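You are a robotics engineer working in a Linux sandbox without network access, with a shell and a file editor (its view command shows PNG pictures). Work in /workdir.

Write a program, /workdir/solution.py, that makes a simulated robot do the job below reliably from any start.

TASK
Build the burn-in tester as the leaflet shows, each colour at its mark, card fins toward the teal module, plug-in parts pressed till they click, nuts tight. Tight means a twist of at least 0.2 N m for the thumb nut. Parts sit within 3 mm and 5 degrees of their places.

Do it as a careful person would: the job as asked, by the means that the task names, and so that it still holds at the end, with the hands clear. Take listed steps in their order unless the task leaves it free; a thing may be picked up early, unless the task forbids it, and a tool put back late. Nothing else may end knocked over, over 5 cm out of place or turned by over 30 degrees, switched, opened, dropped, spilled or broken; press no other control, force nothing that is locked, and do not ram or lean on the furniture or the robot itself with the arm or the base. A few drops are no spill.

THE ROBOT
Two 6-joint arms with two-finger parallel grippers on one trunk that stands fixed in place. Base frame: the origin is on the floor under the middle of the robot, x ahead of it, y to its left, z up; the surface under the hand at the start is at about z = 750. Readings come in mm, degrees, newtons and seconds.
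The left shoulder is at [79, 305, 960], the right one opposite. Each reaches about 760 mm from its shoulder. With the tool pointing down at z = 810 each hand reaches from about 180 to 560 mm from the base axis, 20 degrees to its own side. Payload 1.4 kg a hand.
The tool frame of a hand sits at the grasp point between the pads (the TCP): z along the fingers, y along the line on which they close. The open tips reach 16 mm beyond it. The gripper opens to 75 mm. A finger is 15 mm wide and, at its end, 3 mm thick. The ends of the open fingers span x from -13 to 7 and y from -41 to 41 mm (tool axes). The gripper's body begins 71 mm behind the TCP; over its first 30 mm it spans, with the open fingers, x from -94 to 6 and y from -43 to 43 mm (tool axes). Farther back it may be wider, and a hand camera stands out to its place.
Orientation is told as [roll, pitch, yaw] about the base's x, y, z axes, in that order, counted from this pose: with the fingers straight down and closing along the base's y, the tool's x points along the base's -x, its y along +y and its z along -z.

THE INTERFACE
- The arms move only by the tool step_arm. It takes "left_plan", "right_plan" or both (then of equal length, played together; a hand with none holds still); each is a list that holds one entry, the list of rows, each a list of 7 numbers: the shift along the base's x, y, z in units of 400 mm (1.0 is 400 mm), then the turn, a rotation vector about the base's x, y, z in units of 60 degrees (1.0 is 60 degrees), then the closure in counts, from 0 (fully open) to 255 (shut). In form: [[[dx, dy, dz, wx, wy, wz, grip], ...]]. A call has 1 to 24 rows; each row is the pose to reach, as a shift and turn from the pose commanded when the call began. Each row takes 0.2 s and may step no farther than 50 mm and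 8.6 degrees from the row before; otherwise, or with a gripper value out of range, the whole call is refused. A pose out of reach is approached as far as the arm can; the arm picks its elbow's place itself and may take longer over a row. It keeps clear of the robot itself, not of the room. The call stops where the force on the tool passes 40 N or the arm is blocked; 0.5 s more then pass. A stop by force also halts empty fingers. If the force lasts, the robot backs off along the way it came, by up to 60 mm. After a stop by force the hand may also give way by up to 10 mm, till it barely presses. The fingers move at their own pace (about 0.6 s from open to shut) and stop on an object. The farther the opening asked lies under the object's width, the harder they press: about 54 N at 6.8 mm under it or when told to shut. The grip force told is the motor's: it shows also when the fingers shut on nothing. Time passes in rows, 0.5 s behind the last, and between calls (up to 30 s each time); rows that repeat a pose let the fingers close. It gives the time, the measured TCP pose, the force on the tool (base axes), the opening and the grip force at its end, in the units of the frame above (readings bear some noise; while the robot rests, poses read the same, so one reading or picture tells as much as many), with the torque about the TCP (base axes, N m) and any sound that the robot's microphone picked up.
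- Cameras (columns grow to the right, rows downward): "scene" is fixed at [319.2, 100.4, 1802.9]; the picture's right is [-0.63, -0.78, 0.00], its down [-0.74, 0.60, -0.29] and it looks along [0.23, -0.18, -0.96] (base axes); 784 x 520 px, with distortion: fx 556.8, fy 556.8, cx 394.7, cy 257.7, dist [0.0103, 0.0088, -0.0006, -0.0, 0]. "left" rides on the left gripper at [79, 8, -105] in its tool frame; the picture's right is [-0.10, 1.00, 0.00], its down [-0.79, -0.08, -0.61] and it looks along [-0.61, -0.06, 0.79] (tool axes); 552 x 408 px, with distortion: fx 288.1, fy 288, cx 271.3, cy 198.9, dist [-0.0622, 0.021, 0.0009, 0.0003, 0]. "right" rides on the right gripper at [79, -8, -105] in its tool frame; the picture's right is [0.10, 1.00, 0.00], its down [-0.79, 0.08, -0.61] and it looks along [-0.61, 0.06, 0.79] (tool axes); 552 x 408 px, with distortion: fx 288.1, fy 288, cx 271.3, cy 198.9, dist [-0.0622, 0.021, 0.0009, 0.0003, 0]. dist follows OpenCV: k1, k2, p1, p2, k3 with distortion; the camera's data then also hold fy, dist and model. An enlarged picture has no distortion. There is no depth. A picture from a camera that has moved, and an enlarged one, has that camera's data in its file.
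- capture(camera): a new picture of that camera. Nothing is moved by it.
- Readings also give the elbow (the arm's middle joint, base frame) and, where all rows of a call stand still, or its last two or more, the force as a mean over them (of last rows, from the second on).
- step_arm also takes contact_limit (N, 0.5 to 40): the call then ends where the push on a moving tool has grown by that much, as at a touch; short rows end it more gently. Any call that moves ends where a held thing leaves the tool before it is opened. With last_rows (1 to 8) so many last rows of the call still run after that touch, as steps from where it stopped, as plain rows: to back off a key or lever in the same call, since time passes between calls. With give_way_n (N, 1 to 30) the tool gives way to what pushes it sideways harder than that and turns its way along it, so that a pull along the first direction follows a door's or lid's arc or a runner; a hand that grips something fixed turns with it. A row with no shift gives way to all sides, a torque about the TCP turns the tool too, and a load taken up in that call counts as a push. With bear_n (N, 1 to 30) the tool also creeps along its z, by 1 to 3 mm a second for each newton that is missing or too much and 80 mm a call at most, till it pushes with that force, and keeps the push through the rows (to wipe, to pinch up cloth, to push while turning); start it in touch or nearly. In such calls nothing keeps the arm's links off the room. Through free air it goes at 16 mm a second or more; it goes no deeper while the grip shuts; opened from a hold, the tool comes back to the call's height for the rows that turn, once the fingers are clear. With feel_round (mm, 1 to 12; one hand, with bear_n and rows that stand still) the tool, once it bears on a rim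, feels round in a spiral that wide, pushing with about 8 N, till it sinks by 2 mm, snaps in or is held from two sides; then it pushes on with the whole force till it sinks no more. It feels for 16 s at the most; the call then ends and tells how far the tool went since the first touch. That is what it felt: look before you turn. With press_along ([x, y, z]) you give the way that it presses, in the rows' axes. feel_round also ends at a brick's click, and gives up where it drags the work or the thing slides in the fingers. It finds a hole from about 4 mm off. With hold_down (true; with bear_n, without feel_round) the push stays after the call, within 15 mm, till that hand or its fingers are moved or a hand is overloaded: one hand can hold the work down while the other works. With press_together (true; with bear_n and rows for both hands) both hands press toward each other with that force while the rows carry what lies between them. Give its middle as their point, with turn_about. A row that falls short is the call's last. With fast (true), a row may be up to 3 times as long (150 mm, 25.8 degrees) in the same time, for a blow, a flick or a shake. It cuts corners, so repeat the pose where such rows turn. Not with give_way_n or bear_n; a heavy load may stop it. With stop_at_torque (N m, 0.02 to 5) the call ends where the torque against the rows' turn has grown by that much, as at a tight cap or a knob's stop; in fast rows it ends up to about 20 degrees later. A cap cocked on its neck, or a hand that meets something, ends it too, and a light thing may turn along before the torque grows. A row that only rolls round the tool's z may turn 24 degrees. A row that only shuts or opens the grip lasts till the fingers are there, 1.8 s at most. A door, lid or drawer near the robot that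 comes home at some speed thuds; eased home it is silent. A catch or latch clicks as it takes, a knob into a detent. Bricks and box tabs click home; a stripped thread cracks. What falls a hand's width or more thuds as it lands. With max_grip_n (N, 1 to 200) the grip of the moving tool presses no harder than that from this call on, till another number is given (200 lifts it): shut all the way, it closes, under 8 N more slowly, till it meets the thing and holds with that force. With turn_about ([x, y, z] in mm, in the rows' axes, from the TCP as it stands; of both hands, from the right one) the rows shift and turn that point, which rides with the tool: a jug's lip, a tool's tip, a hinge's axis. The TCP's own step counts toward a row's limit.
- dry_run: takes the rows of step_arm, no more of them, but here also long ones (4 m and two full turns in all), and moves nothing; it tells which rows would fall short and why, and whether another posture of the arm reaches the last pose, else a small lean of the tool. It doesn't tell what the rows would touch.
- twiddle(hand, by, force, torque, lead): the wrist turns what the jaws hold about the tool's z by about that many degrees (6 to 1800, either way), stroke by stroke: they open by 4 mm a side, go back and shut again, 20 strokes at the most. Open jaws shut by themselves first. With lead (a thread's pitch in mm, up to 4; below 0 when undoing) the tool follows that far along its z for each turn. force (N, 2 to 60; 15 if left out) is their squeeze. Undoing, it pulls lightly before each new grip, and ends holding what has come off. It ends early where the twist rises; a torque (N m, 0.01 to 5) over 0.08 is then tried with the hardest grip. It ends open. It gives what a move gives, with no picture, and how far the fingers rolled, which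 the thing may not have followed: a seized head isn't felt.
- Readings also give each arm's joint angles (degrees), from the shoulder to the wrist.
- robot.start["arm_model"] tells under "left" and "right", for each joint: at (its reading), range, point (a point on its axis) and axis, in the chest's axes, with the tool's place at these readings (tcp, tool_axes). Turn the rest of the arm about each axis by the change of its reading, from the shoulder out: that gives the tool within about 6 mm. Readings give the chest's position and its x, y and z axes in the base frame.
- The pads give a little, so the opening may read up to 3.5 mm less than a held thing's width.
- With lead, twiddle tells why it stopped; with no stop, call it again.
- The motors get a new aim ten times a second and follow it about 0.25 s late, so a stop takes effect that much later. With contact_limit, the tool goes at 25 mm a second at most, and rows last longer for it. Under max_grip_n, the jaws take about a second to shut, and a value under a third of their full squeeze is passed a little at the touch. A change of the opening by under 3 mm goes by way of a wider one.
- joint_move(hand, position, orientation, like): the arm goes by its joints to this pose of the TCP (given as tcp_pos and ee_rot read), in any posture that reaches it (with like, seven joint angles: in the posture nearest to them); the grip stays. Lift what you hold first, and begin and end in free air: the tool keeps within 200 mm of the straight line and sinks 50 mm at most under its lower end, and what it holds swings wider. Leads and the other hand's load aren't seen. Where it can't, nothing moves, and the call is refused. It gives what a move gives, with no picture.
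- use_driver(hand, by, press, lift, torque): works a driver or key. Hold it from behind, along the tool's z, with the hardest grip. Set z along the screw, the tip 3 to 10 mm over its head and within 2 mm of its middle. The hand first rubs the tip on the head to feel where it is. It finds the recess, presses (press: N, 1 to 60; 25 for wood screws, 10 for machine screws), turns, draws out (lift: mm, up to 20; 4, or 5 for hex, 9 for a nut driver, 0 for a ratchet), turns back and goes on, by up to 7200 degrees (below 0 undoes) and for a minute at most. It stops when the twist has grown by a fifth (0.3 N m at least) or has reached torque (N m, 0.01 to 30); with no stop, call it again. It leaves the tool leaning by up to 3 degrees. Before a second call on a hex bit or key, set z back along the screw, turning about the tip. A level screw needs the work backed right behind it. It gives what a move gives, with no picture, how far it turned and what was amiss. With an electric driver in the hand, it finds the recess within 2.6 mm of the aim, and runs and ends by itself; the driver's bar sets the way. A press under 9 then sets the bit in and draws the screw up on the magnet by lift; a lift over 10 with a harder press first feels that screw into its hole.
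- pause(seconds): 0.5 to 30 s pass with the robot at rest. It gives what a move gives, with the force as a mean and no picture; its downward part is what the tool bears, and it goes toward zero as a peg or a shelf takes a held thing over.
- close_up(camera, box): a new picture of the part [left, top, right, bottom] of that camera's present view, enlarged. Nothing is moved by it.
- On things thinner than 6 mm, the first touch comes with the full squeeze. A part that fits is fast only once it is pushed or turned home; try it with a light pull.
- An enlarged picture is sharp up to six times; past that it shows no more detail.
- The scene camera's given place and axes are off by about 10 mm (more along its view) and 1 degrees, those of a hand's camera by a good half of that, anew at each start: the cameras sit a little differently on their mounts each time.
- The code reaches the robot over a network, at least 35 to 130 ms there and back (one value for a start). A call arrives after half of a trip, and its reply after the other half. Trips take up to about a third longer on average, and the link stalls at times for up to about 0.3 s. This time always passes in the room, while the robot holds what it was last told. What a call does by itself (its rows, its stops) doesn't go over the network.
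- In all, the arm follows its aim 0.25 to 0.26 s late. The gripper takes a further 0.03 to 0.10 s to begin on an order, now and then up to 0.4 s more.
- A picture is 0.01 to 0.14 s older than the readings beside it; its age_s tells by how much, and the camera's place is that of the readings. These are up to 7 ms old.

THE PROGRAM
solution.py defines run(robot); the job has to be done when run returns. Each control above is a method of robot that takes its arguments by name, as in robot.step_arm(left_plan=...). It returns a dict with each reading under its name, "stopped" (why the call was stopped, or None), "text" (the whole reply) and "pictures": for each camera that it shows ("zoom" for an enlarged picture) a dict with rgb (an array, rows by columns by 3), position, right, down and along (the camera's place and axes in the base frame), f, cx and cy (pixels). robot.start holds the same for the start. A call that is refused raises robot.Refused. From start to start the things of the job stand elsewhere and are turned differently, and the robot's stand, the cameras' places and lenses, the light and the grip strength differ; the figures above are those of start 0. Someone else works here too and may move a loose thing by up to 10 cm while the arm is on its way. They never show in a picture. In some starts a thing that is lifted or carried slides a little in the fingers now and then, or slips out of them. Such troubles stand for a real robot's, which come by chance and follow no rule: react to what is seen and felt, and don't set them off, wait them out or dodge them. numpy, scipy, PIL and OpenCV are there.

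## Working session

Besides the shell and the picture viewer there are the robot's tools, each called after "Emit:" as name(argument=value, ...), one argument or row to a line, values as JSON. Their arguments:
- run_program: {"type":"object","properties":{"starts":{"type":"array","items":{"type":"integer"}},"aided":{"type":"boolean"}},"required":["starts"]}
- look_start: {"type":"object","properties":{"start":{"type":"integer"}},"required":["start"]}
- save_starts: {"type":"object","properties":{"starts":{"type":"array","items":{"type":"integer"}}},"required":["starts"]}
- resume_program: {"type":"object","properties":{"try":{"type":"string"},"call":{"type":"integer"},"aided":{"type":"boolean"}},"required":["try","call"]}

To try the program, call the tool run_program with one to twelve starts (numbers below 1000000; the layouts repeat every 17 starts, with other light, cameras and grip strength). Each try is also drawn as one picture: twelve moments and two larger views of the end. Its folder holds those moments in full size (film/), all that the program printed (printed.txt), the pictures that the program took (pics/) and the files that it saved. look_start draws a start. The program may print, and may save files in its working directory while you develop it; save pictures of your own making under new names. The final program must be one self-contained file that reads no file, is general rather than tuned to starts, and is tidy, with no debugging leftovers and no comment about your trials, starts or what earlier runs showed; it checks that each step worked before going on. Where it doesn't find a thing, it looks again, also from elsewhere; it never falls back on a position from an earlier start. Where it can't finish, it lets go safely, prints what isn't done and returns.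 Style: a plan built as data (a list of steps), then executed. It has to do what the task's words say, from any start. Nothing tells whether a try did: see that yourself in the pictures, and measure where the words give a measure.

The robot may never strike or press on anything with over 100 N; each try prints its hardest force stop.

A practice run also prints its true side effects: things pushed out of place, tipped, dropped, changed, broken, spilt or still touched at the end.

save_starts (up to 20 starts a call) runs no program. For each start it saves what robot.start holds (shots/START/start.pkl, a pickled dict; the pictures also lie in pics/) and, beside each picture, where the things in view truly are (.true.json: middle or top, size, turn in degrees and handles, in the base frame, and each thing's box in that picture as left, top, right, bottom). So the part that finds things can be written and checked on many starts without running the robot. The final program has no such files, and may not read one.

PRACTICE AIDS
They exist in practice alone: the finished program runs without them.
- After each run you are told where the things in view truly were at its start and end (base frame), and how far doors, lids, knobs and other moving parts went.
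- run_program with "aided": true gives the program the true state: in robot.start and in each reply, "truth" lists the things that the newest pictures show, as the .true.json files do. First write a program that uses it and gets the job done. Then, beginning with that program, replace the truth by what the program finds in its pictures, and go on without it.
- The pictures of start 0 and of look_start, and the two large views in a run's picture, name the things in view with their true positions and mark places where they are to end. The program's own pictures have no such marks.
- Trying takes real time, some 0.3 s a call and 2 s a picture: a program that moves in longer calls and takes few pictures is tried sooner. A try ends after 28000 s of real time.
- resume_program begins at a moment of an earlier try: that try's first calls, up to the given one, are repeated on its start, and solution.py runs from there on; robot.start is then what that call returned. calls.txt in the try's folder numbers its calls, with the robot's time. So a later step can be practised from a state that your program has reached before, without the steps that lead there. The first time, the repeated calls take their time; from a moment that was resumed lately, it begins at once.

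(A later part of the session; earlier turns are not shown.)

```bash
cd /workdir; cat src/d_kin.py src/e_hand.py src/f_arm.py src/g_parts.py
```

```text
# ---------------------------------------------------------------- kinematics

JOINTS = [0, 1, 3, 4, 5, 6]


class Chain:
    """Forward and closed-form inverse kinematics of one arm."""

    def __init__(self, model, chest):
        self.at = np.array(model['at'])[JOINTS]
        self.range = np.array(model['range'])[JOINTS]
        self.points = np.array(model['point'])[JOINTS] + chest
        self.axes = np.array(model['axis'])[JOINTS]
        self.axes /= np.linalg.norm(self.axes, axis=1)[:, None]
        u, _, v = np.linalg.svd(np.array(model['tool_axes']).T)
        self.tool = pose(np.array(model['tcp']) + chest, u @ v)
        tool, points, axes = self.forward([0, 0, 90, 0, 90, 0])
        self.base, self.shoulder = points[0, :2], np.array([points[1, 0] - points[0, 0], points[1, 2]])
        self.upper = points[2, 2] - points[1, 2]
        forearm = (points[3] - points[2])[[0, 2]]
        self.lower, self.kink = norm(forearm), np.degrees(np.arctan2(forearm[1], forearm[0]))
        self.wrist = points[4, 0] - points[3, 0]
        self.wrist_in_tool = apply(inv(tool), (points[4, 0], points[3, 1], points[3, 2]))
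        self.signs = np.sign([axes[0, 2], axes[4, 2], axes[5, 0]])

    def forward(self, angles):
        """The tool's pose, and a point on and the direction of each joint's axis."""
        turn, shift = np.eye(3), np.zeros(3)
        points, axes = np.zeros((2, 6, 3))
        for i in range(6):
            points[i], axes[i] = turn @ self.points[i] + shift, turn @ self.axes[i]
            turn = turn @ rot(self.axes[i] * (angles[i] - self.at[i]))
            shift = points[i] - turn @ self.points[i]
        return pose(shift, turn) @ self.tool, points, axes

    def wrist_angles(self, tool):
        """Heading of the arm's plane, and the tool's pitch, swing and roll relative to it."""
        centre = apply(tool, self.wrist_in_tool)
        heading = np.degrees(np.arctan2(centre[1] - self.base[1], centre[0] - self.base[0]))
        local = rot(-Z * heading) @ tool[:3, :3]
        pitch = np.degrees(np.arctan2(-local[2, 2], local[0, 2]))
        swing = np.degrees(np.arcsin(np.clip(local[1, 2], -1, 1)))
        rest = rot(-Z * swing) @ rot(-Y * pitch) @ local
        return heading, pitch, swing, np.degrees(np.arctan2(rest[2, 1], rest[1, 1]))

    def polar(self, tool):
        """Radius, bearing and height of the TCP about the shoulder, then the wrist's angles."""
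        dx, dy = tool[:2, 3] - self.base
        return np.array([np.hypot(dx, dy), np.arctan2(dy, dx), tool[2, 3], *self.wrist_angles(tool)])

    def from_polar(self, values):
        radius, bearing, height, heading, pitch, swing, roll = values
        turn = rot(Z * heading) @ rot(Y * pitch) @ rot(Z * swing) @ rot(X * roll) @ rot(Y * 90)
        return pose((*(self.base + radius * np.array([np.cos(bearing), np.sin(bearing)])), height), turn)

    def margin(self, angles):
        return 4 * min((angles - self.range[:, 0]).min(), (self.range[:, 1] - angles).min())

    def inverse(self, tool):
        """Joint angles, and the room left (mm of stretch or of joint travel; negative: unreachable)."""
        centre = apply(tool, self.wrist_in_tool)
        heading, pitch, swing, roll = self.wrist_angles(tool)
        out = norm(centre[:2] - self.base) - self.shoulder[0] - self.wrist * np.cos(np.radians(pitch))
        up = centre[2] - self.shoulder[1] + self.wrist * np.sin(np.radians(pitch))
        span = np.hypot(out, up)
        bend = np.arccos(np.clip((span ** 2 - self.upper ** 2 - self.lower ** 2) / (2 * self.upper * self.lower), -1, 1))
        lift = np.degrees(np.arctan2(out, up) - np.arctan2(self.lower * np.sin(bend), self.upper + self.lower * np.cos(bend)))
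        elbow = np.degrees(bend) + self.kink
        angles = np.array([heading * self.signs[0], lift, elbow, pitch - lift - elbow + 90,
                           90 + swing * self.signs[1], roll * self.signs[2]])
        return angles, min(self.upper + self.lower - span, self.margin(angles))

    def jacobian(self, angles, point=None):
        """Twist of the tool (at point) for one degree of each joint."""
        tool, points, axes = self.forward(angles)
        point = tool[:3, 3] if point is None else point
        return np.r_[np.radians(np.cross(axes, point - points)).T, axes.T]



# ---------------------------------------------------------------- the gripper

OPEN, TIP = 75.0, 16.0
PAD = np.array([0.0, 0.0, 8.0])
FINGER = np.array([(16, -4, 2.5), (3, -15.5, 5.2), (-8, -26, 7.3), (-27, -45, 15), (-45, -72, 22.7), (-52, -94, 26),
                   (-66, -94, 30)])  # z, far x, thickness
FINGER_OUTLINE = (((6, 3.46, 13.5), (6, 7.08, -5.9), 24, 1), ((6, 8.08, -10.9), (6, 22.66, -45), 14, 1),
                  ((6, 0.7, 15.8), (6, 1.5, 15.8), 6, 1), ((-4.74, 0, 15), (-15.5, 0, 2.77), 14, -1),
                  ((-17.5, 0, 0.27), (-32.8, 0, -25), 10, -1))


def finger_sections(gap, side, heights):
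    """Corners of one finger's cross-sections, in the tool's frame."""
    far, thick = (np.interp(heights, FINGER[::-1, 0], FINGER[::-1, k]) for k in (1, 2))
    return np.array([[(x, side * (gap / 2 + y), z) for x in (a, 6) for y in (0, t)] for z, a, t in zip(heights, far, thick)])


def gripper_outlines(gap):
    """Convex pieces of the gripper that the hand camera sees."""
    pieces = [np.array([(x, y, z) for x in (-94, 7) for y in (-gap / 2 - 36, gap / 2 + 36) for z in (-62, -100)])]
    for side in (1, -1):
        sections = finger_sections(gap, side, FINGER[:, 0])
        pieces += [sections[k:k + 2].reshape(-1, 3) for k in range(len(sections) - 1)]
    return pieces


def gripper_points(gap, camera):
    """Points over the fingers, the body, the wrist and the hand camera, in the tool's frame."""
    points = []
    for side in (1, -1):
        for a, b, c, d in finger_sections(gap, side, np.r_[16:-10:-4, -12:-66:-5]):
            count = int((c[0] - a[0]) / 5) + 2
            points += [np.linspace(a, c, count), np.linspace(b, d, count), np.linspace(a, b, 5)[1:-1], [(c + d) / 2]]
    wide = max(43, gap / 2 + 30)
    points.append(np.mgrid[-94:6:15j, -wide:wide:15j, -64:-101:2j].reshape(3, -1).T)
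    ring = 38 * np.array([(np.cos(a), np.sin(a), 0) for a in np.arange(16) * np.pi / 8])
    points += [ring + (-44, 0, z) for z in (-120, -150, -180, -210, -250)]
    lens = camera[:3, 3] - 10 * camera[:3, 2]
    points += [apply(camera, np.mgrid[-13:13:4j, -13:13:4j, -24:2:4j].reshape(3, -1).T), np.linspace(lens, (-10, 0, -125), 12)]
    return np.concatenate(points)


def clearance(points, bodies):
    """The least distance from the points to the table and the bodies; negative inside them."""
    least = points[:, 2].min() - TABLE
    for shape, place in bodies:
        local = apply(inv(place), points)
        near = local[np.all((local > shape.low - 25) & (local < shape.high + 25), axis=1)][:, None]
        if len(near):
            outside = np.maximum(shape.lo - near, near - shape.hi)
            least = min(least, (np.linalg.norm(np.maximum(outside, 0), axis=2) + np.minimum(outside.max(2), 0)).min())
    return float(least)


class FingerEdges(Edges):
    """The dark fingers' outline against what lies behind them."""

    def __init__(self, view, place):
        points, ways = [], []
        for side in (1, -1):
            for a, b, count, sense in FINGER_OUTLINE[:5 if view.gap > 60 else 3]:
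                a, b = (np.add(p, (0, view.gap / 2, 0)) * (1, side, 1) for p in (a, b))
                points.append(np.linspace(a, b, count))
                ways.append(np.tile((b - a) / norm(b - a) * side * sense, (count, 1)))
        points, ways = np.concatenate(points), np.concatenate(ways)
        keep = view.sees(view.project(apply(place, points)), 6)
        self.view, self.points, self.ways, self.count = view, points[keep], ways[keep], int(keep.sum())
        self.painted, self.step = np.ones(self.count, bool), np.full((self.count, 3), 100.0)
        self.swelling = np.zeros(self.count)

    def learn_colours(self, place):
        """The fingers are darker than nearly everything, so the nominal step stays."""


class Fingers:
    @staticmethod
    def edges(view, place, others):
        return FingerEdges(view, place)


# ---------------------------------------------------------------- one arm

BASE, OFFSETS, MOUNT, SLACK = slice(0, 6), slice(6, 12), slice(12, 18), slice(18, 24)
SAFE_HEIGHT = TABLE + 122
STAND = (192.0, 868.0)  # a hand camera has to be farther ahead or higher than this
STRIDE = 38.0
FRICTION = np.array([0.17, 0.35, 0.27, 0.25, 0.28, 0.22])  # degrees by which a moving joint trails its command
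STIFFNESS = np.array([1400, 1400, 1400, 180, 180, 180])  # N mm per degree
ERROR_SPREAD = np.r_[3, 3, 4, 0.2, 0.2, 0.2, 1, 2, 3, 4, 4, 4, 2, 2, 2, 0.8, 0.8, 0.8, 0.8, 0.8, 0.8, 0.15, 0.15, 0.15]


class Trouble(Exception):
    """A step did not work out."""


class Arm:
    """One arm and its camera. Its pose is that of the real fingers: the reading plus the estimated errors."""

    def __init__(self, robot, side):
        self.robot, self.side = robot, side
        self.chain = Chain(robot.start['arm_model'][side], np.array([0, 0, 960.0]))
        self.errors = np.zeros(len(ERROR_SPREAD))
        self.travelled, self.clicks = 0.0, 0
        self.adrift = False  # after a call was cut short, the commanded pose is only roughly known
        self.reading = None
        self.take(robot.start)
        self.command, (self.aimed, self.lead, self.bias) = self.reading, np.zeros((3, 6))
        self.opening, self.held, self.grasp, self.gripped, self.in_hand = self.gap, None, None, None, None
        self.lens = View(robot.start['pictures'][side])
        self.given_camera = inv(self.reading) @ self.lens.pose
        self.camera = self.given_camera

    def take(self, reply):
        turn = Rotation.from_euler('xyz', reply[self.side + '_ee_rot'], degrees=True).as_matrix()
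        before, self.reading = self.reading, pose(reply[self.side + '_tcp_pos'], turn @ DOWN)
        if before is not None:
            self.travelled += norm(between(before, self.reading) * (1, 1, 1, 3, 3, 3))
        self.gap = reply[self.side + '_finger_gap']
        self.force = np.array(reply[self.side + '_contact_force'])
        self.text = reply.get('text', '')
        self.stopped = reply.get('stopped')
        self.clicks += 'snap' in self.text

    def _base(self):
        return nudged(pose((*self.chain.base, 960)), self.errors[BASE]) @ pose((*-self.chain.base, -960))

    def _bent(self, tool, offsets):
        angles = self.chain.inverse(tool)[0]
        return self.chain.forward(angles + offsets)[0] @ inv(self.chain.forward(angles)[0]) @ tool

    def real(self, reading):
        tool = self._base() @ self._bent(reading, self.errors[OFFSETS]) @ nudged(np.eye(4), self.errors[MOUNT])
        return nudged(tool, self.errors[SLACK])

    def nominal(self, tool):
        """The pose that a faultless arm would have at the joint angles of this real pose."""
        return inv(self._base()) @ nudged(tool, -self.errors[SLACK]) @ inv(nudged(np.eye(4), self.errors[MOUNT]))

    def reading_for(self, tool):
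        return self._bent(self.nominal(tool), -self.errors[OFFSETS])

    @property
    def pose(self):
        return self.real(self.reading)

    def room(self, tool):
        """How far the pose is from the limits of the arm's stretch, of its joints and of the robot's stand."""
        angles, room = self.chain.inverse(self.nominal(tool))
        if room < 0:
            return room
        angles = angles - self.errors[OFFSETS]
        lens = apply(self.chain.forward(angles)[0], self.given_camera[:3, 3])
        return min(room, self.chain.margin(angles), 2 * (lens[[0, 2]] - STAND).max())

    def outlines(self):
        """Convex pieces that hold the hand and the arm's links."""
        joints = self.chain.forward(self.chain.inverse(self.reading)[0])[1]
        return [apply(self.pose, gripper_points(self.gap, self.camera)),
                *((joints[link, None] + 48 * CUBE).reshape(-1, 3) for link in ([1, 2], [2, 3], [3, 5]))]

    def sensitivity(self, point):
        """How the hand's pose, taken about a point, changes with each of the errors."""
        tool, angles = self.pose, self.chain.inverse(self.reading)[0] + self.errors[OFFSETS]
        return np.hstack([lever(pose((*self.chain.base, 960)), point), self.chain.jacobian(angles, point),
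                          lever(tool, point), lever(pose(tool[:3, 3]), point)])

    def commands(self, path, stride, turn=7.0, bearing=(0, 0, 0)):
        """Poses to command that lead through the path in spite of the joints' friction, bearing with a force."""
        last, commands = self.reading, []
        self.aimed = self.chain.inverse(last)[0]
        for goal in map(self.reading_for, path):
            twist = between(last, goal)
            count = max(1, int(np.ceil(max(norm(twist[:3]) / stride, norm(twist[3:]) / turn))))
            for row in steps(last, goal, count):
                angles = self.chain.inverse(row)[0]
                self.lead, self.aimed = np.clip(self.lead + 2 * (angles - self.aimed), -FRICTION, FRICTION), angles
                commands.append(self.strained(row, bearing))
            last = goal
        return commands

    def strained(self, reading, force):
        """The command under which the soft joints, held at the reading, bear on the pads with the force."""
        levers = self.chain.jacobian(self.chain.inverse(reading)[0], apply(reading, PAD))[:3]
        return self._bent(reading, self.bias + self.lead + np.degrees(levers.T @ force) / STIFFNESS)

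    def miss(self):
        return self.aimed - self.chain.inverse(self.reading)[0]

    def learn_bias(self):
        """Takes the miss of a move through free air into later commands."""
        if self.adrift:
            log('  resync', between(self.strained(self.reading, np.zeros(3)), self.command))
            self.command, self.adrift = self.strained(self.reading, np.zeros(3)), False
        elif np.abs(self.miss()).max() < 1.5:
            self.bias = np.clip(self.bias + 0.6 * self.miss(), -1.2, 1.2)

    def encode(self, commands):
        closure = float(np.clip(255 * (1 - self.opening / OPEN), 0, 255))
        return [[[*map(float, between(self.command, c) / (400, 400, 400, 60, 60, 60)), closure] for c in commands]]

    def move(self, *path, stride=STRIDE, free=True, force=None, **options):
        """Follows the path in straight lines and ends bearing with the force; false if cut short."""
        if force is None:
            return move_together({self: path}, stride, free, **options)
        commands = self.commands(path, stride)
        return play({self: commands + steps(commands[-1], self.strained(self.reading_for(path[-1]), force), 2)}, **options)

    def push(self, force, goal=None):
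        reading = self.reading if goal is None else self.reading_for(goal)
        rows = steps(self.command, self.strained(reading, force), 3)
        done = play({self: rows})
        if not done and not self.stopped:
            self.command = rows[1]
        return done

    def roll(self, path, opening, turn, bearing=(0, 0, 0), **options):
        """Opens or shuts the fingers, then follows a path that mainly turns, by so many degrees a row."""
        self.opening = opening
        return play({self: [self.command, *self.commands(path, STRIDE, turn + 2, bearing)]}, fast=turn > 7, **options)

    def relax(self):
        """Takes the strain off the hand where it is."""
        self.lead = np.zeros(6)
        self.push(np.zeros(3))

    def grip(self, opening, **options):
        self.opening = opening
        return play({self: [self.command]}, **options)

    def grips(self, width):
        return -3.5 < self.gap - width < 1.5

    def sweep(self, start, goal):
        """Poses from start to goal that swing round the shoulder with evenly turning wrist joints."""
        ends = np.array([self.chain.polar(p) for p in (start, goal)])
        change, twist = ends[1] - ends[0], between(start, goal)
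        count = 1 + int(max(norm(twist[:3]) / 33, norm(twist[3:]) / 6, np.abs(change[3:]).max() / 7))
        return [self.chain.from_polar(ends[0] + change * (k + 1) / count) for k in range(count)]

    def inward(self, place):
        """The level direction from a place toward the shoulder."""
        return np.r_[self.chain.base - place[:2, 3], 0] / norm(self.chain.base - place[:2, 3])

    def eased(self, tool, room=10):
        """The pose tipped, or else drawn in, as little as it takes to lie well within reach."""
        inward = self.inward(tool)
        for draw in range(0, 200, 15):
            for tip in sorted(range(-30, 31, 2), key=abs):
                eased = nudged(tool, np.r_[draw * inward, tip * np.cross(Z, inward)])
                if self.room(eased) >= room:
                    return eased
        return tool

    def raised(self, tool):
        """The pose lifted till the hand and what it holds clear everything on the bench."""
        points = gripper_points(max(self.opening, self.gap), self.camera)
        if self.held:
            points = np.r_[points, apply(self.in_hand, self.held.shape.corners)]
        eased = tool
        for _ in range(3):
            lift = SAFE_HEIGHT - apply(eased, points)[:, 2].min()
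            tool = shifted(tool, Z * max(0.0, lift))
            eased = self.eased(tool)
        return eased

    def travel(self, goal):
        """Up, across and down to the goal."""
        start, end = self.raised(self.pose), self.raised(goal)
        if not self.move(start, *map(self.raised, self.sweep(start, end)), end, goal):
            raise Trouble(f'the {self.side} arm was stopped on its way')
        if np.abs(self.miss()).max() > 1.5:
            self.adrift = True
            self.learn_bias()
            self.move(goal)

    def settle(self, goal, way, within=0.8, tries=3):
        """Arrives at the goal in short steps along the way, and again from there if it misses."""
        for _ in range(tries):
            self.move(shifted(goal, -way), shifted(goal, -way / 2), stride=10)
            self.move(goal)
            if norm(between(self.pose, goal)[:3] * (1, 1, 0.4)) < within:
                break

    def look(self, points=None, zoom=3.0):
        """A picture from the hand camera, enlarged round the points, with the gripper blanked out."""
        if points is None:
            picture = self.robot.capture(camera=self.side)['pictures'][self.side]
        else:
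            self.lens.pose = self.pose @ self.camera
            picture = enlarge(self.robot, self.side, self.lens, points, zoom)
        view = View(picture)
        self.reading = view.pose @ inv(self.given_camera)
        view.pose, view.gap = self.camera, self.gap
        view.blank(gripper_outlines(self.gap))
        view.pose = self.pose @ self.camera
        return view

    def find_fingers(self):
        """Measures where the camera sits by the fingers' outline at two openings; true if it matched."""
        views, self.camera = [], self.given_camera
        for opening in (40.0, OPEN):
            self.grip(opening)
            view = self.look(apply(self.pose, [(6, y, z) for y in (-62, 62) for z in (-25, 30)]))
            view.pose, view.blind = self.given_camera, view.blind * 0
            views.insert(0, view)
        fits = [fit_shape(views[::turn], Fingers, np.eye(4), scatter((10, 10, 10, 0.4, 0.3, 0.4)), (), 60, (12, 8, 5, 3, 2),
                          pose(depth * self.given_camera[:3, 2])) for turn in (1, -1) for depth in (0, -10, 10, -20, 20)]
        best = max(fits, key=lambda fit: fit.share)
        self.camera = inv(best.pose) @ self.given_camera
        log(self.side, 'fingers', best.share, between(np.eye(4), best.pose))
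        return best.share > 0.7


def play(commands, **options):
    """Sends each arm's commands, all arms together; false if a call was cut short."""
    rows = {arm: [] for arm in commands}
    for arm, poses in commands.items():
        for last, goal in zip([arm.command, *poses], poses):
            twist = between(last, goal)
            count = 1 + int(max(norm(twist[:3]) / 48, norm(twist[3:]) / 8.3) / (3 if options.get('fast') else 1))
            rows[arm] += steps(last, goal, count)
    count = max(map(len, rows.values()))
    for first in range(0, count, 24):
        parts = {arm: (r + r[-1:] * (count - len(r)))[first:first + 24] for arm, r in rows.items()}
        reply = next(iter(rows)).robot.step_arm(**{arm.side + '_plan': arm.encode(p) for arm, p in parts.items()}, **options)
        short = bool(reply['stopped']) or 'out of reach' in reply['text']
        for arm, part in parts.items():
            arm.take(reply)
            arm.command = arm.reading if short else part[-1]
            arm.adrift |= short
        if short:
            return False
    return True


def move_together(paths, stride=STRIDE, free=True, **options):
    """Leads each arm through its path; free says that nothing is touched on the way."""
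    arrived = play({arm: arm.commands(path, stride) for arm, path in paths.items()}, **options)
    for arm in paths if arrived and free else ():
        arm.learn_bias()
    return arrived


def enlarge(robot, camera, whole, points, zoom):
    """A close-up of the camera's whole view that holds the points, enlarged by zoom at the most."""
    size, pixels = whole.size, whole.project(points)
    low, high = np.clip(pixels.min(0), 0, size), np.clip(pixels.max(0), 0, size)
    half = size * np.clip(((high - low) / size).max(), 1 / zoom, 1) / 2
    middle = np.clip((low + high) / 2, half, size - half)
    return robot.close_up(camera=camera, box=[int(v) for v in (*(middle - half), *(middle + half))])['pictures']['zoom']


# ---------------------------------------------------------------- things, grips and seats

PRESSES = (9, 15, 21)  # N, one after the other till a part clicks
TILTS = (0, 6, 12, 18, 21, 24, 30, 35, 40, 44, 48, 51, 54)

# yaw of the closing line from the thing's y, height of the gripped point, width there, spare opening,
# cost, how far the tips reach past the point, and by how much the closing line may slope
Grip = namedtuple('Grip', 'yaw height width spare cost depth cants', defaults=(0, 8, (0,)))

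# the colours by which a thing is spotted (None: its own), the width and height of that patch and its reach from the thing's middle
Cue = namedtuple('Cue', 'looks width height slack')

# entry is how far above its seat a part first meets the chassis
Kind = namedtuple('Kind', 'cue entry grips', defaults=(0, ()))
KINDS = {
    'chassis': Kind(Cue(['pcb'], 150, 14, 60)),
    'card rack': Kind(Cue(['dark'], 60, 20, 70)),
    'fan tray': Kind(Cue(['dark'], 45, 30, 70)),
    'fuse strip': Kind(Cue(['dark'], 30, 5, 80), 0, [Grip(90, 9, 8.6, 14, 0, 4)]),
    'bar rest': Kind(Cue(['dark', 'grey'], 30, 15, 80)),
    'module': Kind(Cue(None, 24, 20, 14), 5.5, [Grip(0, 16, 30, 16), Grip(90, 16, 52, 14, 12)]),
    'relay': Kind(Cue(None, 24, 28, 14), 5.5, [Grip(0, 22, 28, 16), Grip(90, 22, 21, 16)]),
    'fan': Kind(Cue(None, 30, 30, 30), 16, [Grip(0, 50, 60, 13), Grip(0, 57, 60, 13, 14), Grip(90, 50, 15, 16, 15)]),
    'card': Kind(Cue(None, 14, 10, 40), 25.8, [Grip(0, 58, 11.7, 12), Grip(90, 62.5, 47.6, 12, 40)]),
    'fuse': Kind(Cue(None, 10, 5, 14), 7.5, [Grip(90, 21, 5.1, 12), Grip(0, 21, 18.8, 10, 25)]),
    'bar': Kind(Cue(None, 22, 9, 80), 19.4, [Grip(90, 9.5, 22, 16), Grip(90, 4.5, 23, 7, 0, 6.5, (-21, -19, -16, 16, 19, 21)),
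                                             Grip(90, 4.5, 23, 7, 40, 6.5, (-35, -31, -27, -24, 24, 27, 31, 35))]),
    'nut': Kind(Cue(None, 24, 10, 14), 10.4, [Grip(0, 9, 24.5, 14, 0, 6, (0, -10, 10))])}


class Thing:
    """A rigid thing and where it is believed to be; slot is its pose in the frame of its holder, if it has one."""

    def __init__(self, kind, shape, holder=None, slot=(0, 0, 0)):
        self.kind, self.shape, self.pose, self.holder, self.slot = kind, shape, None, holder, pose(slot)
        self.cue, self.entry, self.grips = KINDS[kind]
        self.paint = PAINTS[shape.paint[0]]
        self.name = f'{self.paint} {kind}' if kind in KIT_PAINTS else kind
        self.turns, self.tilts = (range(0, 180, 15), (0,)) if kind == 'nut' else ((0,), TILTS)

    @property
    def body(self):
        return self.shape, self.pose

    def corners(self, margin=0.0):
        return apply(self.pose, self.shape.middle + CUBE * ((self.shape.high - self.shape.low) / 2 + margin))


def make_kit():
    """The chassis, the holders and the parts, in the order in which they are looked for."""
    rack, tray = Thing('card rack', rack_shape()), Thing('fan tray', fan_tray_shape())
    strip, rest = Thing('fuse strip', fuse_strip_shape()), Thing('bar rest', bar_rest_shape())
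    kit = [Thing('chassis', chassis_shape(KIT_PAINTS)), rack, tray, strip, rest, Thing('bar', bar_shape(), rest, (0, 0, 12))]
    kit += [Thing('card', card_shape(paint), rack, (0, 64 - 32 * k, 4)) for k, paint in enumerate(KIT_PAINTS['card'])]
    kit += [Thing('fuse', fuse_shape(paint), strip, (0, 72 - 36 * k, 4)) for k, paint in enumerate(KIT_PAINTS['fuse'])]
    kit += [Thing('module', module_shape(paint)) for paint in KIT_PAINTS['module']]
    for y in (48, -48):
        kit += [Thing('fan', fan_shape(), tray, (0, y, 4)), Thing('relay', relay_shape()), Thing('nut', nut_shape())]
    return kit


# the seats of each kind of part in the chassis' frame, from +y to -y, the kinds in the leaflet's order
SEATS = {'module': [(-45, y, PCB) for y in (106, -106)], 'relay': [(58, y, PCB) for y in (106, -106)],
         'fan': [(71, y, PCB) for y in (36, -36)], 'card': [(12, y, PCB + 1.4) for y in ROW],
         'fuse': [(-57.7, y, PCB + 0.4) for y in ROW], 'bar': [(12, 0, POST_TOP)],
         'nut': [(*post, POST_TOP + 9) for post in POSTS]}
```

```bash
cd /workdir; cat src/h_cell.py src/i_plan.py 
```

```text
# ---------------------------------------------------------------- the two arms, the cameras and the chassis

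PARKED = {'left': pose((200, 400, 960), aim(10, 0)), 'right': pose((200, -360, 960), aim(-10, 0))}


class Cell:
    """Keeps the arms' errors and the chassis' place in one Kalman filter, fed by the hand cameras."""

    def __init__(self, robot):
        self.robot = robot
        self.arms = {side: Arm(robot, side) for side in ('left', 'right')}
        self.things, self.marks, self.walls, self.front = make_kit(), dict(KIT_PAINTS), [], 0.0
        self.chassis = self.things[0]
        self.covariance = np.diag(np.r_[ERROR_SPREAD, ERROR_SPREAD, 15, 15, 1.5] ** 2)
        self.scene = View(robot.start['pictures']['scene'])
        self.given_scene = self.scene.pose

    def of_kind(self, kind):
        return [thing for thing in self.things if thing.kind == kind]

    def contents(self, holder):
        return [thing for thing in self.things if thing.holder is holder]

    def put(self, thing, place):
        """Notes where a thing is, and with it what stands in it."""
        thing.pose = place
        for part in self.contents(thing):
            part.pose = place @ part.slot

    def bodies(self, *left_out):
        return [t.body for t in self.things if t.pose is not None and t not in left_out]

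    def obstacles(self, *left_out):
        return self.bodies(*left_out) + self.walls

    def park(self, *working):
        """Takes the arms out of the way, but for the working ones."""
        for side, arm in self.arms.items():
            if arm not in working and norm(between(arm.pose, PARKED[side])[:3]) > 50:
                arm.travel(PARKED[side])

    def overview(self, points=None, zoom=6.0):
        """A picture from the scene camera, enlarged round the points, with the arms blanked out."""
        view = View(self.robot.capture(camera='scene')['pictures']['scene'] if points is None
                    else enlarge(self.robot, 'scene', self.scene, points, zoom))
        view.pose = self.scene.pose @ inv(self.given_scene) @ view.pose
        view.blank([piece for arm in self.arms.values() for piece in arm.outlines()])
        return view

    def loosen_chassis(self, shift, turn):
        self.covariance[-3:, -3:] += np.diag(np.square([shift, shift, turn]))

    def sight_chassis(self, arm, view):
        """Fits the chassis in a hand picture and updates the filter; the view's pose follows."""
        own = np.arange(24) + 24 * (arm.side == 'right')
        kept = np.ones(len(self.covariance))
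        kept[own[SLACK]] = np.exp(-arm.travelled / 120) * (0.8 if arm.travelled > 1 else 1)
        self.covariance *= np.outer(kept, kept)
        self.covariance[own[SLACK], own[SLACK]] += (1 - kept[own[SLACK]] ** 2) * ERROR_SPREAD[SLACK] ** 2
        arm.errors[SLACK] *= kept[own[SLACK]]
        arm.travelled, view.pose = 0.0, arm.pose @ arm.camera

        others = self.bodies(self.chassis) + ([(arm.held.shape, arm.pose @ arm.in_hand)] if arm.held else [])
        place = self.chassis.pose
        model = np.zeros((6, len(kept)))
        model[:, own], model[[0, 1, 5], [-3, -2, -1]] = -arm.sensitivity(place[:3, 3]), 1
        for slid in (0.0, 8.0):
            covariance = self.covariance + np.diag(np.r_[np.zeros(48), slid, slid, slid / 4] ** 2)
            expected = model @ covariance @ model.T
            fit = search_shape([view], self.chassis.shape, place, expected, others, good=0.7, tries=8)
            if fit.share < 0.55 or fit.count < 80:
                log(arm.side, 'chassis FAILED', fit.share, fit.count, between(place, fit.pose))
                continue
            noise = np.linalg.inv(fit.information + 1e-4 * np.eye(6)) + np.diag(np.square([0.15] * 3 + [0.06] * 3))
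            surprise = between(place, fit.pose) @ np.linalg.solve(expected + noise, between(place, fit.pose))
            log(arm.side, 'chassis', fit.share, fit.count, between(place, fit.pose), surprise)
            if surprise < (80 if slid else 30):
                break
        else:
            return False
        self.covariance = covariance
        seen = inv(view.pose) @ fit.pose
        start, change = (np.r_[self.arms['left'].errors, self.arms['right'].errors, place[:2, 3], yaw_of(place)],
                         np.zeros(len(kept)))
        for _ in range(3):
            model[:, own] = -arm.sensitivity(self.chassis.pose[:3, 3])
            gain = self.covariance @ model.T @ np.linalg.inv(model @ self.covariance @ model.T + noise)
            change = gain @ (between(self.chassis.pose, view.pose @ seen) + model @ change)
            state = start + change
            self.arms['left'].errors, self.arms['right'].errors = state[:24], state[24:48]
            self.put(self.chassis, flat(*state[48:]))
            view.pose = arm.pose @ arm.camera
        self.covariance -= gain @ model @ self.covariance
        self.covariance = (self.covariance + self.covariance.T) / 2
        return True


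# ---------------------------------------------------------------- choosing grasps

STANDOFF = 55.0
DRAG = 55.0
WORK_X, WORK_Y = 398.0, -45.0  # where the chassis has to stand for upright hands to reach both studs
STEEP_TILTS = (*TILTS, 58, 62, 66, 70)

# a pose of a part, how far it is lifted from there, by how much the fingers open there at the most,
# how hard it is pressed there and whether the closing line is levelled for it
Station = namedtuple('Station', 'pose lift spare press level', defaults=(25, OPEN, 0, False))


class Grasp:
    """A pose of the tool in the part's frame."""

    def __init__(self, arm, grip, turn, tilt, cant=0.0):
        self.arm, self.tilt, self.cant, self.width = arm, tilt, cant, grip.width
        self.opening = min(OPEN, grip.width + grip.spare)
        self.pose, self.level = (pose(Z * grip.height) @ pose(turn=rot(Z * (grip.yaw + turn)) @ rot(X * slope) @ aim(0, tilt))
                                 @ pose(Z * (grip.depth - TIP)) for slope in (cant, 0))
        self.cost = grip.cost + 0.5 * abs(tilt - 12) + abs(cant)

    def like(self, other):
        return self.arm is other.arm and norm(rotvec(self.pose @ inv(other.pose))) < 10


def grasps_of(part, arms, exact=True):
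    """The grasps that are good for fitting the part or, if not exact, at least for moving it."""
    return [Grasp(arm, grip, turn + flip, tilt, cant) for arm in arms for grip in part.grips for turn in part.turns
            for flip in (0, 180) for tilt in (part.tilts if exact else STEEP_TILTS)
            for cant in grip.cants if not (exact and cant)]


def reach_cost(arm, tool, station):
    """How hard it is for the arm to get to the tool's pose, to press there and to get away; infinite if it can't."""
    room = arm.room(tool)
    if room < 7 or min(arm.room(shifted(tool, Z * station.lift)), arm.room(tool @ pose(-Z * STANDOFF))) < 7:
        return np.inf
    pressing = arm.room(arm.real(arm.strained(arm.reading_for(tool), -Z * station.press))) if station.press else room
    return max(0.0, 35 - room) ** 2 / 25 + max(0.0, -pressing)


def crowding_cost(arm, tool, opening, bodies, least):
    """How near the gripper comes to other things there and on its way there; infinite if it hits them."""
    points = gripper_points(opening, arm.camera)
    tips = points[:, 2] > -12
    near = clearance(apply(tool, points[tips]), bodies)
    if near <= least:
        return np.inf
    far = clearance(np.r_[apply(tool, points[~tips]), apply(tool @ pose(-Z * STANDOFF), points)], bodies)
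    return np.inf if far < 3 else 3 * max(0.0, 2.5 - near) + 2 * max(0.0, 10 - far)


def rank(grasps, stations, bodies):
    """Cost and grasp, cheapest first, of those that work at every station."""
    queue = [(grasp.cost, k, 0) for k, grasp in enumerate(grasps)]
    heapq.heapify(queue)
    while queue:
        cost, k, checks = heapq.heappop(queue)
        grasp, station = grasps[k], stations[checks % len(stations)]
        tool = station.pose @ (grasp.level if station.level else grasp.pose)
        if checks == 2 * len(stations):
            yield cost, grasp
            continue
        if checks < len(stations):
            cost += reach_cost(grasp.arm, tool, station)
        else:
            opening = min(grasp.opening, grasp.width + station.spare)
            cost += crowding_cost(grasp.arm, tool, opening, bodies, -2.0 if grasp.cant else 0.3)
        if cost < np.inf:
            heapq.heappush(queue, (cost, k, checks + 1))


def best_grasp(grasps, stations, bodies):
    return next(rank(grasps, stations, bodies), (np.inf, None))


def workable(grasps, station, bodies, count):
    """The cheapest few grasps, unlike each other, that work at the station."""
    found = []
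    for _, grasp in rank(grasps, [station], bodies):
        if not any(map(grasp.like, found)):
            found.append(grasp)
        if len(found) == count:
            break
    return found


def free_spots(cell, part, near):
    """For each spot on the front of the bench, the nearest first, the part's poses that have room round them."""
    spots, bodies = np.mgrid[290:561:30, -430:351:30].reshape(2, -1).T, cell.obstacles(part)
    low, high = part.shape.low[:2] - 28, part.shape.high[:2] + 28
    footprint = np.mgrid[low[0]:high[0]:6j, low[1]:high[1]:12j, 10:11].reshape(3, -1).T
    for spot in sorted(spots, key=lambda spot: norm(spot - near)):
        places = [flat(*spot, yaw) for yaw in range(0, 360, 15)]
        yield [place for place in places if apply(place, footprint)[:, 0].min() > cell.front + 15
               and clearance(apply(place, footprint), bodies) > 8]


def plan_staging(cell, part, arms, goal):
    """A grasp that takes the part, and a place to set it down from which one of the arms takes it to the goal."""
    origin, bodies = Station(part.pose), cell.obstacles(part)
    firsts = workable(grasps_of(part, cell.arms.values(), False), origin, bodies, 4)
    seconds = workable(grasps_of(part, arms), goal, bodies, 8)
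    if firsts and seconds:
        bases = [grasps[0].arm.chain.base for grasps in (firsts, seconds)]
        for places in free_spots(cell, part, np.mean(bases, axis=0) * (0, 1) + (380, 0)):
            options = []
            for place in places:
                cost, first = best_grasp(firsts, [origin, Station(shifted(place, Z * 3), level=True)], bodies)
                if first:
                    options.append((cost + best_grasp(seconds, [Station(place), goal], bodies)[0], first, place))
            cost, first, place = min(options, key=itemgetter(0), default=(np.inf, None, None))
            if cost < np.inf:
                return first, place
    return None, None


def plan_dragging(cell, part):
    """A pose of the shut fingertips on the part's top, with the hand on its side for the sake of reach."""
    touch = Grip(0, part.shape.high[2] + 3, 0, 0, 0, 0)
    grasps = [Grasp(arm, touch, turn, 0, cant) for arm in cell.arms.values() for turn in range(0, 360, 8)
              for cant in (-68, -64, -60, -56, -50, 50, 56, 60, 64, 68)]
    for _, grasp in rank(grasps, [Station(part.pose, 12)], cell.obstacles(part)):
        way = [shifted(part.pose, DRAG * share * grasp.arm.inward(part.pose)) for share in (0.5, 1)]
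        if best_grasp([grasp], [Station(place, 12) for place in way], cell.obstacles(part))[1]:
            return grasp
    return None


def find_lane(cell):
    """The least room on the roomiest way that brings the chassis to where both arms can work, and that way."""
    chassis = cell.chassis
    (x, y), yaw = chassis.pose[:2, 3], yaw_of(chassis.pose)
    xs, ys = np.linspace(x, WORK_X, int(abs(x - WORK_X) / 10) + 2), y + np.arange(-120, 121, 4.0)
    points = np.concatenate([apply(t.pose, t.shape.points[::3]) for t in cell.things
                             if t.pose is not None and chassis not in (t, t.holder)])
    aside = np.abs(points[:, 1] - ys[:, None]) - chassis.shape.high[1]
    room = np.array([np.maximum(np.abs(points[:, 0] - x) - chassis.shape.high[0], aside).min(1) for x in xs])
    penalty = np.maximum(35 - room, 0) ** 2 / 10 + 20 * np.maximum(8 - room, 0) ** 2
    swerve = np.where(np.abs(ys - ys[:, None]) < 13, (ys - ys[:, None]) ** 2 / 8, np.inf)
    cost, origins = np.where(ys == y, 0, np.inf), []
    for row in penalty[1:]:
        origins.append((cost + swerve).argmin(1))
        cost = (cost + swerve).min(1) + row
    columns = [(cost + 4 * penalty[-1] + (ys - WORK_Y) ** 2 / 100).argmin()]
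    for origin in origins[:0:-1]:
        columns.insert(0, origin[columns[0]])
    way = [flat(*stop) for stop in zip(xs[1:], ys[columns], np.linspace(yaw, 0, len(columns) + 1)[1:])]
    return room[np.arange(1, len(xs)), columns].min(), way
```

```bash
cd /workdir; cat src/j_survey.py
```

```text
# ---------------------------------------------------------------- finding things on the table

BENCH = np.array([(200, -600), (850, 440)])
LOOKS = {'pcb': 'pcb', 'black': 'dark', 'card': 'dark', 'teal': 'teal', 'grey': 'grey', 'steel': 'grey',
         'blue': 'blue', 'brass': 'brass', **dict.fromkeys(('purple', 'red', 'orange', 'yellow', 'green'), 'gaudy')}


def colour_maps(view):
    """For each way that a thing can look, how much each pixel of the view looks that way."""
    hue, saturation, value = np.moveaxis(cv2.cvtColor(view.smooth / 255, cv2.COLOR_RGB2HSV), 2, 0)

    def ramp(values, zero, one):
        return np.clip((values - zero) / (one - zero), 0, 1)

    def near(wanted, width):
        return ramp(np.abs(wrap(hue - wanted)), 1.5 * width, width)

    wooden = (near(42, 18) > 0.5) & (saturation > 0.1) & (value > 0.35)
    tint, light = (np.median(channel[wooden]) if wooden.any() else 1.0 for channel in (saturation, value))
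    vivid, bright, glare = ramp(saturation, 0.28, 0.45) * ramp(value, 0.1, 0.2), value / light, ramp(value, 0.9, 0.97)
    maps = {'pcb': near(140, 22) * vivid, 'teal': near(180, 13) * vivid, 'blue': near(225, 14) * ramp(saturation, 0.4, 0.55),
            'gaudy': ramp(saturation - near(42, 18) * (tint - 0.1), 0.2, 0.35) * ramp(bright, 0.35, 0.55) * (1 - near(205, 30)),
            'dark': ramp(bright, 0.6, 0.45) * ramp(saturation * bright, 0.22, 0.14),
            'grey': np.maximum(near(215, 50), ramp(saturation, 0.12, 0.06) * (1 - glare))
            * ramp(saturation, 0.38, 0.28) * ramp(bright, 0.35, 0.5),
            'brass': near(42, 12) * ramp(saturation, tint + 0.1, tint + 0.2) * ramp(bright, 1.0, 0.85)}
    maps['wood'] = near(42, 18) * ramp(saturation + 0.05 * glare, 0.04, 0.1) * ramp(bright, 0.45, 0.65) * (1 - maps['brass'])
    return {name: m.astype(np.float32) for name, m in maps.items()}


def paint_over(view, bodies, corner, size):
    """Which paint (1 + its index) covers each pixel of a window of the view."""
    canvas, solids = np.zeros(size[::-1], np.uint8), []
    ring = np.array([(np.cos(a), np.sin(a), z) for a in np.arange(12) * np.pi / 6 for z in (-1, 1)])
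    for shape, place in bodies:
        for lo, hi, axis, paint in zip(shape.lo, shape.hi, shape.axis, shape.paint):
            points = apply(place, (lo + hi) / 2 + (ring if axis == 2 else CUBE) * (hi - lo) / 2)
            solids.append((points[:, 2].max(), paint, points))
    for _, paint, points in sorted(solids, key=lambda solid: solid[0]):
        outline = cv2.convexHull(np.rint(8 * (view.project(points) - corner)).astype(np.int32))
        cv2.fillConvexPoly(canvas, outline, int(paint) + 1, shift=3)
    return canvas


def match_colours(view, maps, bodies, place, slack):
    """Slides the bodies (given in the frame of place) by up to slack mm to where the colours suit them best."""
    placed = [(shape, place @ offset) for shape, offset in bodies]
    pixels = view.project(np.concatenate([apply(p, shape.corners) for shape, p in placed]))
    scale = view.f / norm(place[:3, 3] - view.pose[:3, 3])
    rim, slack = int(6 * scale) + 1, int(slack * scale) + 1
    corner = pixels.min(0).astype(int) - rim
    size = np.minimum(pixels.max(0).astype(int) + rim + 1 - corner, 2 * view.size)
    canvas = paint_over(view, placed, corner, size)
    halo = cv2.dilate(canvas, np.ones((2 * rim - 1,) * 2, np.uint8)) > 0
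    halo &= canvas == 0
    weights = {'wood': 0.4 * halo / max(halo.sum(), 1)}
    for index in np.unique(canvas[canvas > 0]):
        look = LOOKS.get(PAINTS[index - 1])
        if look:
            weights[look] = weights.get(look, 0) + (canvas == index)
    total = sum(np.sqrt(w.sum()) for look, w in weights.items() if look != 'wood') + 1e-6
    score = 0
    for look, weight in weights.items():
        if look != 'wood':
            weight = np.sqrt(weight.sum()) / total * (weight / weight.sum() - 0.5 * halo / max(halo.sum(), 1))
        window = cv2.warpAffine(maps[look], np.c_[np.eye(2), slack - corner], tuple(map(int, size + 2 * slack)))
        score = score + cv2.matchTemplate(window, weight.astype(np.float32), cv2.TM_CCORR)
    _, best, _, spot = cv2.minMaxLoc(score)
    middle = apply(placed[0][1], placed[0][0].middle)
    return best / 1.4, shifted(place, view.on_plane(view.project(middle) + spot - slack, middle[2])[0] - middle)


def seeds(view, image, width, height, count):
    """Places where a patch of that width stands out most in the image."""
    scale = view.f / norm(view.pose[:3, 3] - (550, -100, TABLE))
    blur, found = max(0.8, width * scale / 3), []
    image = cv2.GaussianBlur(image, (0, 0), blur) - 0.8 * cv2.blur(image, (int(9 * blur),) * 2)
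    for _ in range(count):
        _, peak, _, spot = cv2.minMaxLoc(image)
        if peak > 0.04:
            cv2.circle(image, spot, int(max(width, 25) * scale), 0, -1)
            found.append(view.on_plane(np.array(spot, float), TABLE + height)[0, :2])
    return found


def bench_maps(view):
    """The colour maps of a whole view, without what lies beyond the bench or is bulkier than the kit's things."""
    maps = colour_maps(view)
    area = np.zeros_like(view.blind)
    corners = view.project([(x, y, TABLE) for x in BENCH[:, 0] for y in BENCH[:, 1]])
    cv2.fillConvexPoly(area, cv2.convexHull(np.clip(corners, -9999, 9999).astype(np.int32)), 1)
    radius = 65 * view.f / norm(view.pose[:3, 3] - (550, -100, TABLE))
    foreign = cv2.blur(maps['wood'] + maps['pcb'], (int(radius / 2),) * 2) < 0.5
    cores = cv2.distanceTransform(foreign.astype(np.uint8), cv2.DIST_L2, 5) > radius
    bulky = cv2.distanceTransform(1 - cores.astype(np.uint8), cv2.DIST_L2, 5) < radius + 2
    return {look: image * (area & ~bulky & (view.blind == 0)) for look, image in maps.items()}


def erase(view, maps, bodies):
    """Takes things that are accounted for out of the maps."""
    covered = cv2.dilate(paint_over(view, bodies, (0, 0), view.size), np.ones((3, 3), np.uint8)) > 0
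    for look, image in maps.items():
        image[covered] = 0.7 * (look == 'wood')


def best_match(view, maps, bodies, places, slack):
    return max((match_colours(view, maps, bodies, place, slack) for place in places), key=itemgetter(0))


def locate(cell, thing, look, view, maps, spread=(2, 2, 1.5, 0.3, 0.3, 3)):
    """The pose of a thing, with what stands in it, at the likeliest spot that a close-up bears out; and that close-up."""
    bodies = [(thing.shape, np.eye(4))] + [(part.shape, part.slot) for part in cell.contents(thing)]
    shape, cue, before = joined(bodies), thing.cue, 0.0 if thing.pose is None else yaw_of(thing.pose)
    yaws = np.arange(-84, 90, 12) * (thing.kind != 'nut')
    spots = seeds(view, sum(maps[look] for look in cue.looks or [LOOKS.get(thing.paint, 'grey')]), cue.width, cue.height, 9)
    options = [best_match(view, maps, bodies, [flat(*spot, yaw) for yaw in set(yaws)], cue.slack) for spot in spots]
    if thing.pose is not None:
        score, place = match_colours(view, maps, bodies, thing.pose, 8)
        options.append((score + 0.08, place))
    best = 0.0, None
    for rough, place in sorted(options, key=itemgetter(0), reverse=True)[:3]:
        if rough < 0.3 or best[0] > rough + 0.55:
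            break
        close = look(apply(place, shape.middle + CUBE * ((shape.high - shape.low) / 2 + 25)))
        score, place = best_match(close, colour_maps(close), bodies, [turned(place, yaw / 3) for yaw in set(yaws)], 12)
        fit = search_shape([close], shape, place, scatter(spread), good=0.6, tries=5)
        log('  locate', thing.name, rough, score, fit.share, fit.count, between(flat(0, 0), fit.pose))
        keep('locate ' + thing.name, close, bodies=[(shape, fit.pose)])
        if score > 0.35 and fit.share > 0.3:
            best = max(best, (score + fit.share, (turned(fit.pose, 180 * round((before - yaw_of(fit.pose)) / 180)), close)), key=itemgetter(0))
    return best[1] or (None, None)


def best_order(paints, colours):
    """The order of the paints that suits the colours best; colours that are not numbers have no say."""
    def hue(colour):
        return np.divide(colour, np.sum(colour) + 1.0)

    misfit = {paint: np.nan_to_num([norm(hue(COLOURS[paint]) - hue(c)) for c in colours]) for paint in paints}
    return min(permutations(paints), key=lambda order: sum(misfit[paint][k] for k, paint in enumerate(order)))


def sort_contents(cell, holder, view):
    """Tells by their colours which part stands in which of a holder's slots."""
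    parts = cell.contents(holder)
    if len({part.paint for part in parts}) > 1:
        slots = [part.slot for part in parts]
        tops = np.array([apply(part.pose, Z * part.shape.high[2]) for part in parts])
        for slot, paint in zip(slots, best_order([part.paint for part in parts], view.colours(tops, []))):
            part = next(part for part in parts if part.paint == paint)
            parts.remove(part)
            part.slot = slot
        cell.put(holder, holder.pose)


def search(cell, look, things, known):
    """Looks for the things with one camera; gives those that it did not find."""
    view, missing = look(), []
    maps = bench_maps(view)
    keep('whole', view)
    erase(view, maps, [t.body for lead in known for t in (lead, *cell.contents(lead))])
    for thing in things:
        place, close = locate(cell, thing, look, view, maps)
        if place is None:
            missing.append(thing)
            continue
        level = flat(*place[:2, 3], yaw_of(place) * (thing.kind != 'nut'))
        if thing is not cell.chassis:
            cell.put(thing, level)
            sort_contents(cell, thing, close)
        elif norm(between(thing.pose, level) * (1, 1, 0, 0, 0, 2)) > 7:
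            cell.put(thing, level)
            cell.loosen_chassis(5, 1.5)
        erase(view, maps, [t.body for t in (thing, *cell.contents(thing))])
    return missing


def lookouts(cell):
    """Moves the arms to one pose after another from which a hand camera overlooks the bench."""
    for x, y, yaw in ((420, 300, 0), (420, 200, 35), (250, 300, 0), (250, 200, 50)):
        for arm, side in ((cell.arms['right'], -1), (cell.arms['left'], 1)):
            cell.park(arm)
            arm.travel(arm.eased(pose((x, side * y, TABLE + 260), aim(-side * yaw, 0))))
            yield arm


def survey(cell):
    """Finds all that is not in a hand or a holder, with the hand cameras where the scene camera fails."""
    cell.park()
    held = [arm.held for arm in cell.arms.values()]
    things = [thing for thing in cell.things if thing.holder is None and thing not in held]
    missing = search(cell, cell.overview, things, [])
    poses = lookouts(cell)
    while any(thing.pose is None or thing.grips or cell.contents(thing) for thing in missing):
        arm = next(poses, None)
        if arm is None:
            break
        missing = search(cell, arm.look, missing, [thing for thing in things if thing not in missing])
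    for thing in missing:
        if thing.pose is None:
            raise Trouble(f'the {thing.name} is nowhere to be seen')


def measure_bench(cell):
    """Notes the bench's front edge, and takes its right edge for a wall."""
    view = cell.overview()
    grid = np.moveaxis(np.mgrid[100:800:5, -800:300:5, TABLE:TABLE + 1], 0, -1)[:, :, 0]
    pixels = view.project(grid).astype(np.float32)
    wood = cv2.remap(colour_maps(view)['wood'] * (view.blind == 0), pixels[..., 0], pixels[..., 1], cv2.INTER_LINEAR) > 0.6
    cell.front, right = grid[np.argmax(wood.mean(1) > 0.15), np.argmax(wood.mean(0) > 0.3), :2]
    cell.walls = [(Shape([box('grey', (0, 1000), (-300, 0), (0, 500))], 100), flat(0, right - 5))]
    log('bench', cell.front, right)


def spot_chassis(cell):
    """The chassis' pose by the scene camera, as far as that camera's place is known."""
    cell.park()
    view = cell.overview()
    seen = locate(cell, cell.chassis, cell.overview, view, bench_maps(view), (6, 6, 12, 0.8, 0.8, 3))[0]
    if seen is None:
        raise Trouble('the chassis is nowhere to be seen')
    return seen


def find_chassis(cell):
    """Finds the chassis, and by it the errors of the arms and the cameras; reads its marks."""
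    seen = spot_chassis(cell)
    cell.put(cell.chassis, flat(*seen[:2, 3], yaw_of(seen)))
    cell.loosen_chassis(10, 1)
    colours = {kind: [] for kind in MARKS}
    for arm, side in ((cell.arms['right'], -1), (cell.arms['left'], 1)):
        cell.park(arm)
        sightings = 0
        for x, y, z, yaw, tilt in ((-190, 110, 140, -35, 5), (-130, 20, 130, 10, 25), (-70, 130, 150, -60, 25)):
            arm.travel(arm.eased(cell.chassis.pose @ pose((x, side * y, z), aim(side * yaw, tilt)), 15))
            if not sightings and not arm.find_fingers():
                continue
            view = arm.look()
            if cell.sight_chassis(arm, view):
                sightings += 1
                for kind, points in MARKS.items():
                    colours[kind].append(view.colours(apply(cell.chassis.pose, points), [cell.chassis.body]))
        if sightings < 2:
            raise Trouble(f'the {arm.side} hand camera does not make out the chassis')
    for kind, samples in colours.items():
        cell.marks[kind] = best_order(KIT_PAINTS[kind], np.ma.median(np.ma.masked_invalid(samples), axis=0).filled(np.nan))
    log('marks', cell.marks)
    cell.chassis.shape = chassis_shape(cell.marks)
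    again = spot_chassis(cell)
    if norm(between(seen, again)[:2]) > 6:
        raise Trouble('the chassis has moved')
    cell.scene.pose = cell.chassis.pose @ inv(again) @ cell.scene.pose
    log('chassis', between(flat(0, 0), cell.chassis.pose), between(cell.given_scene, cell.scene.pose))
```

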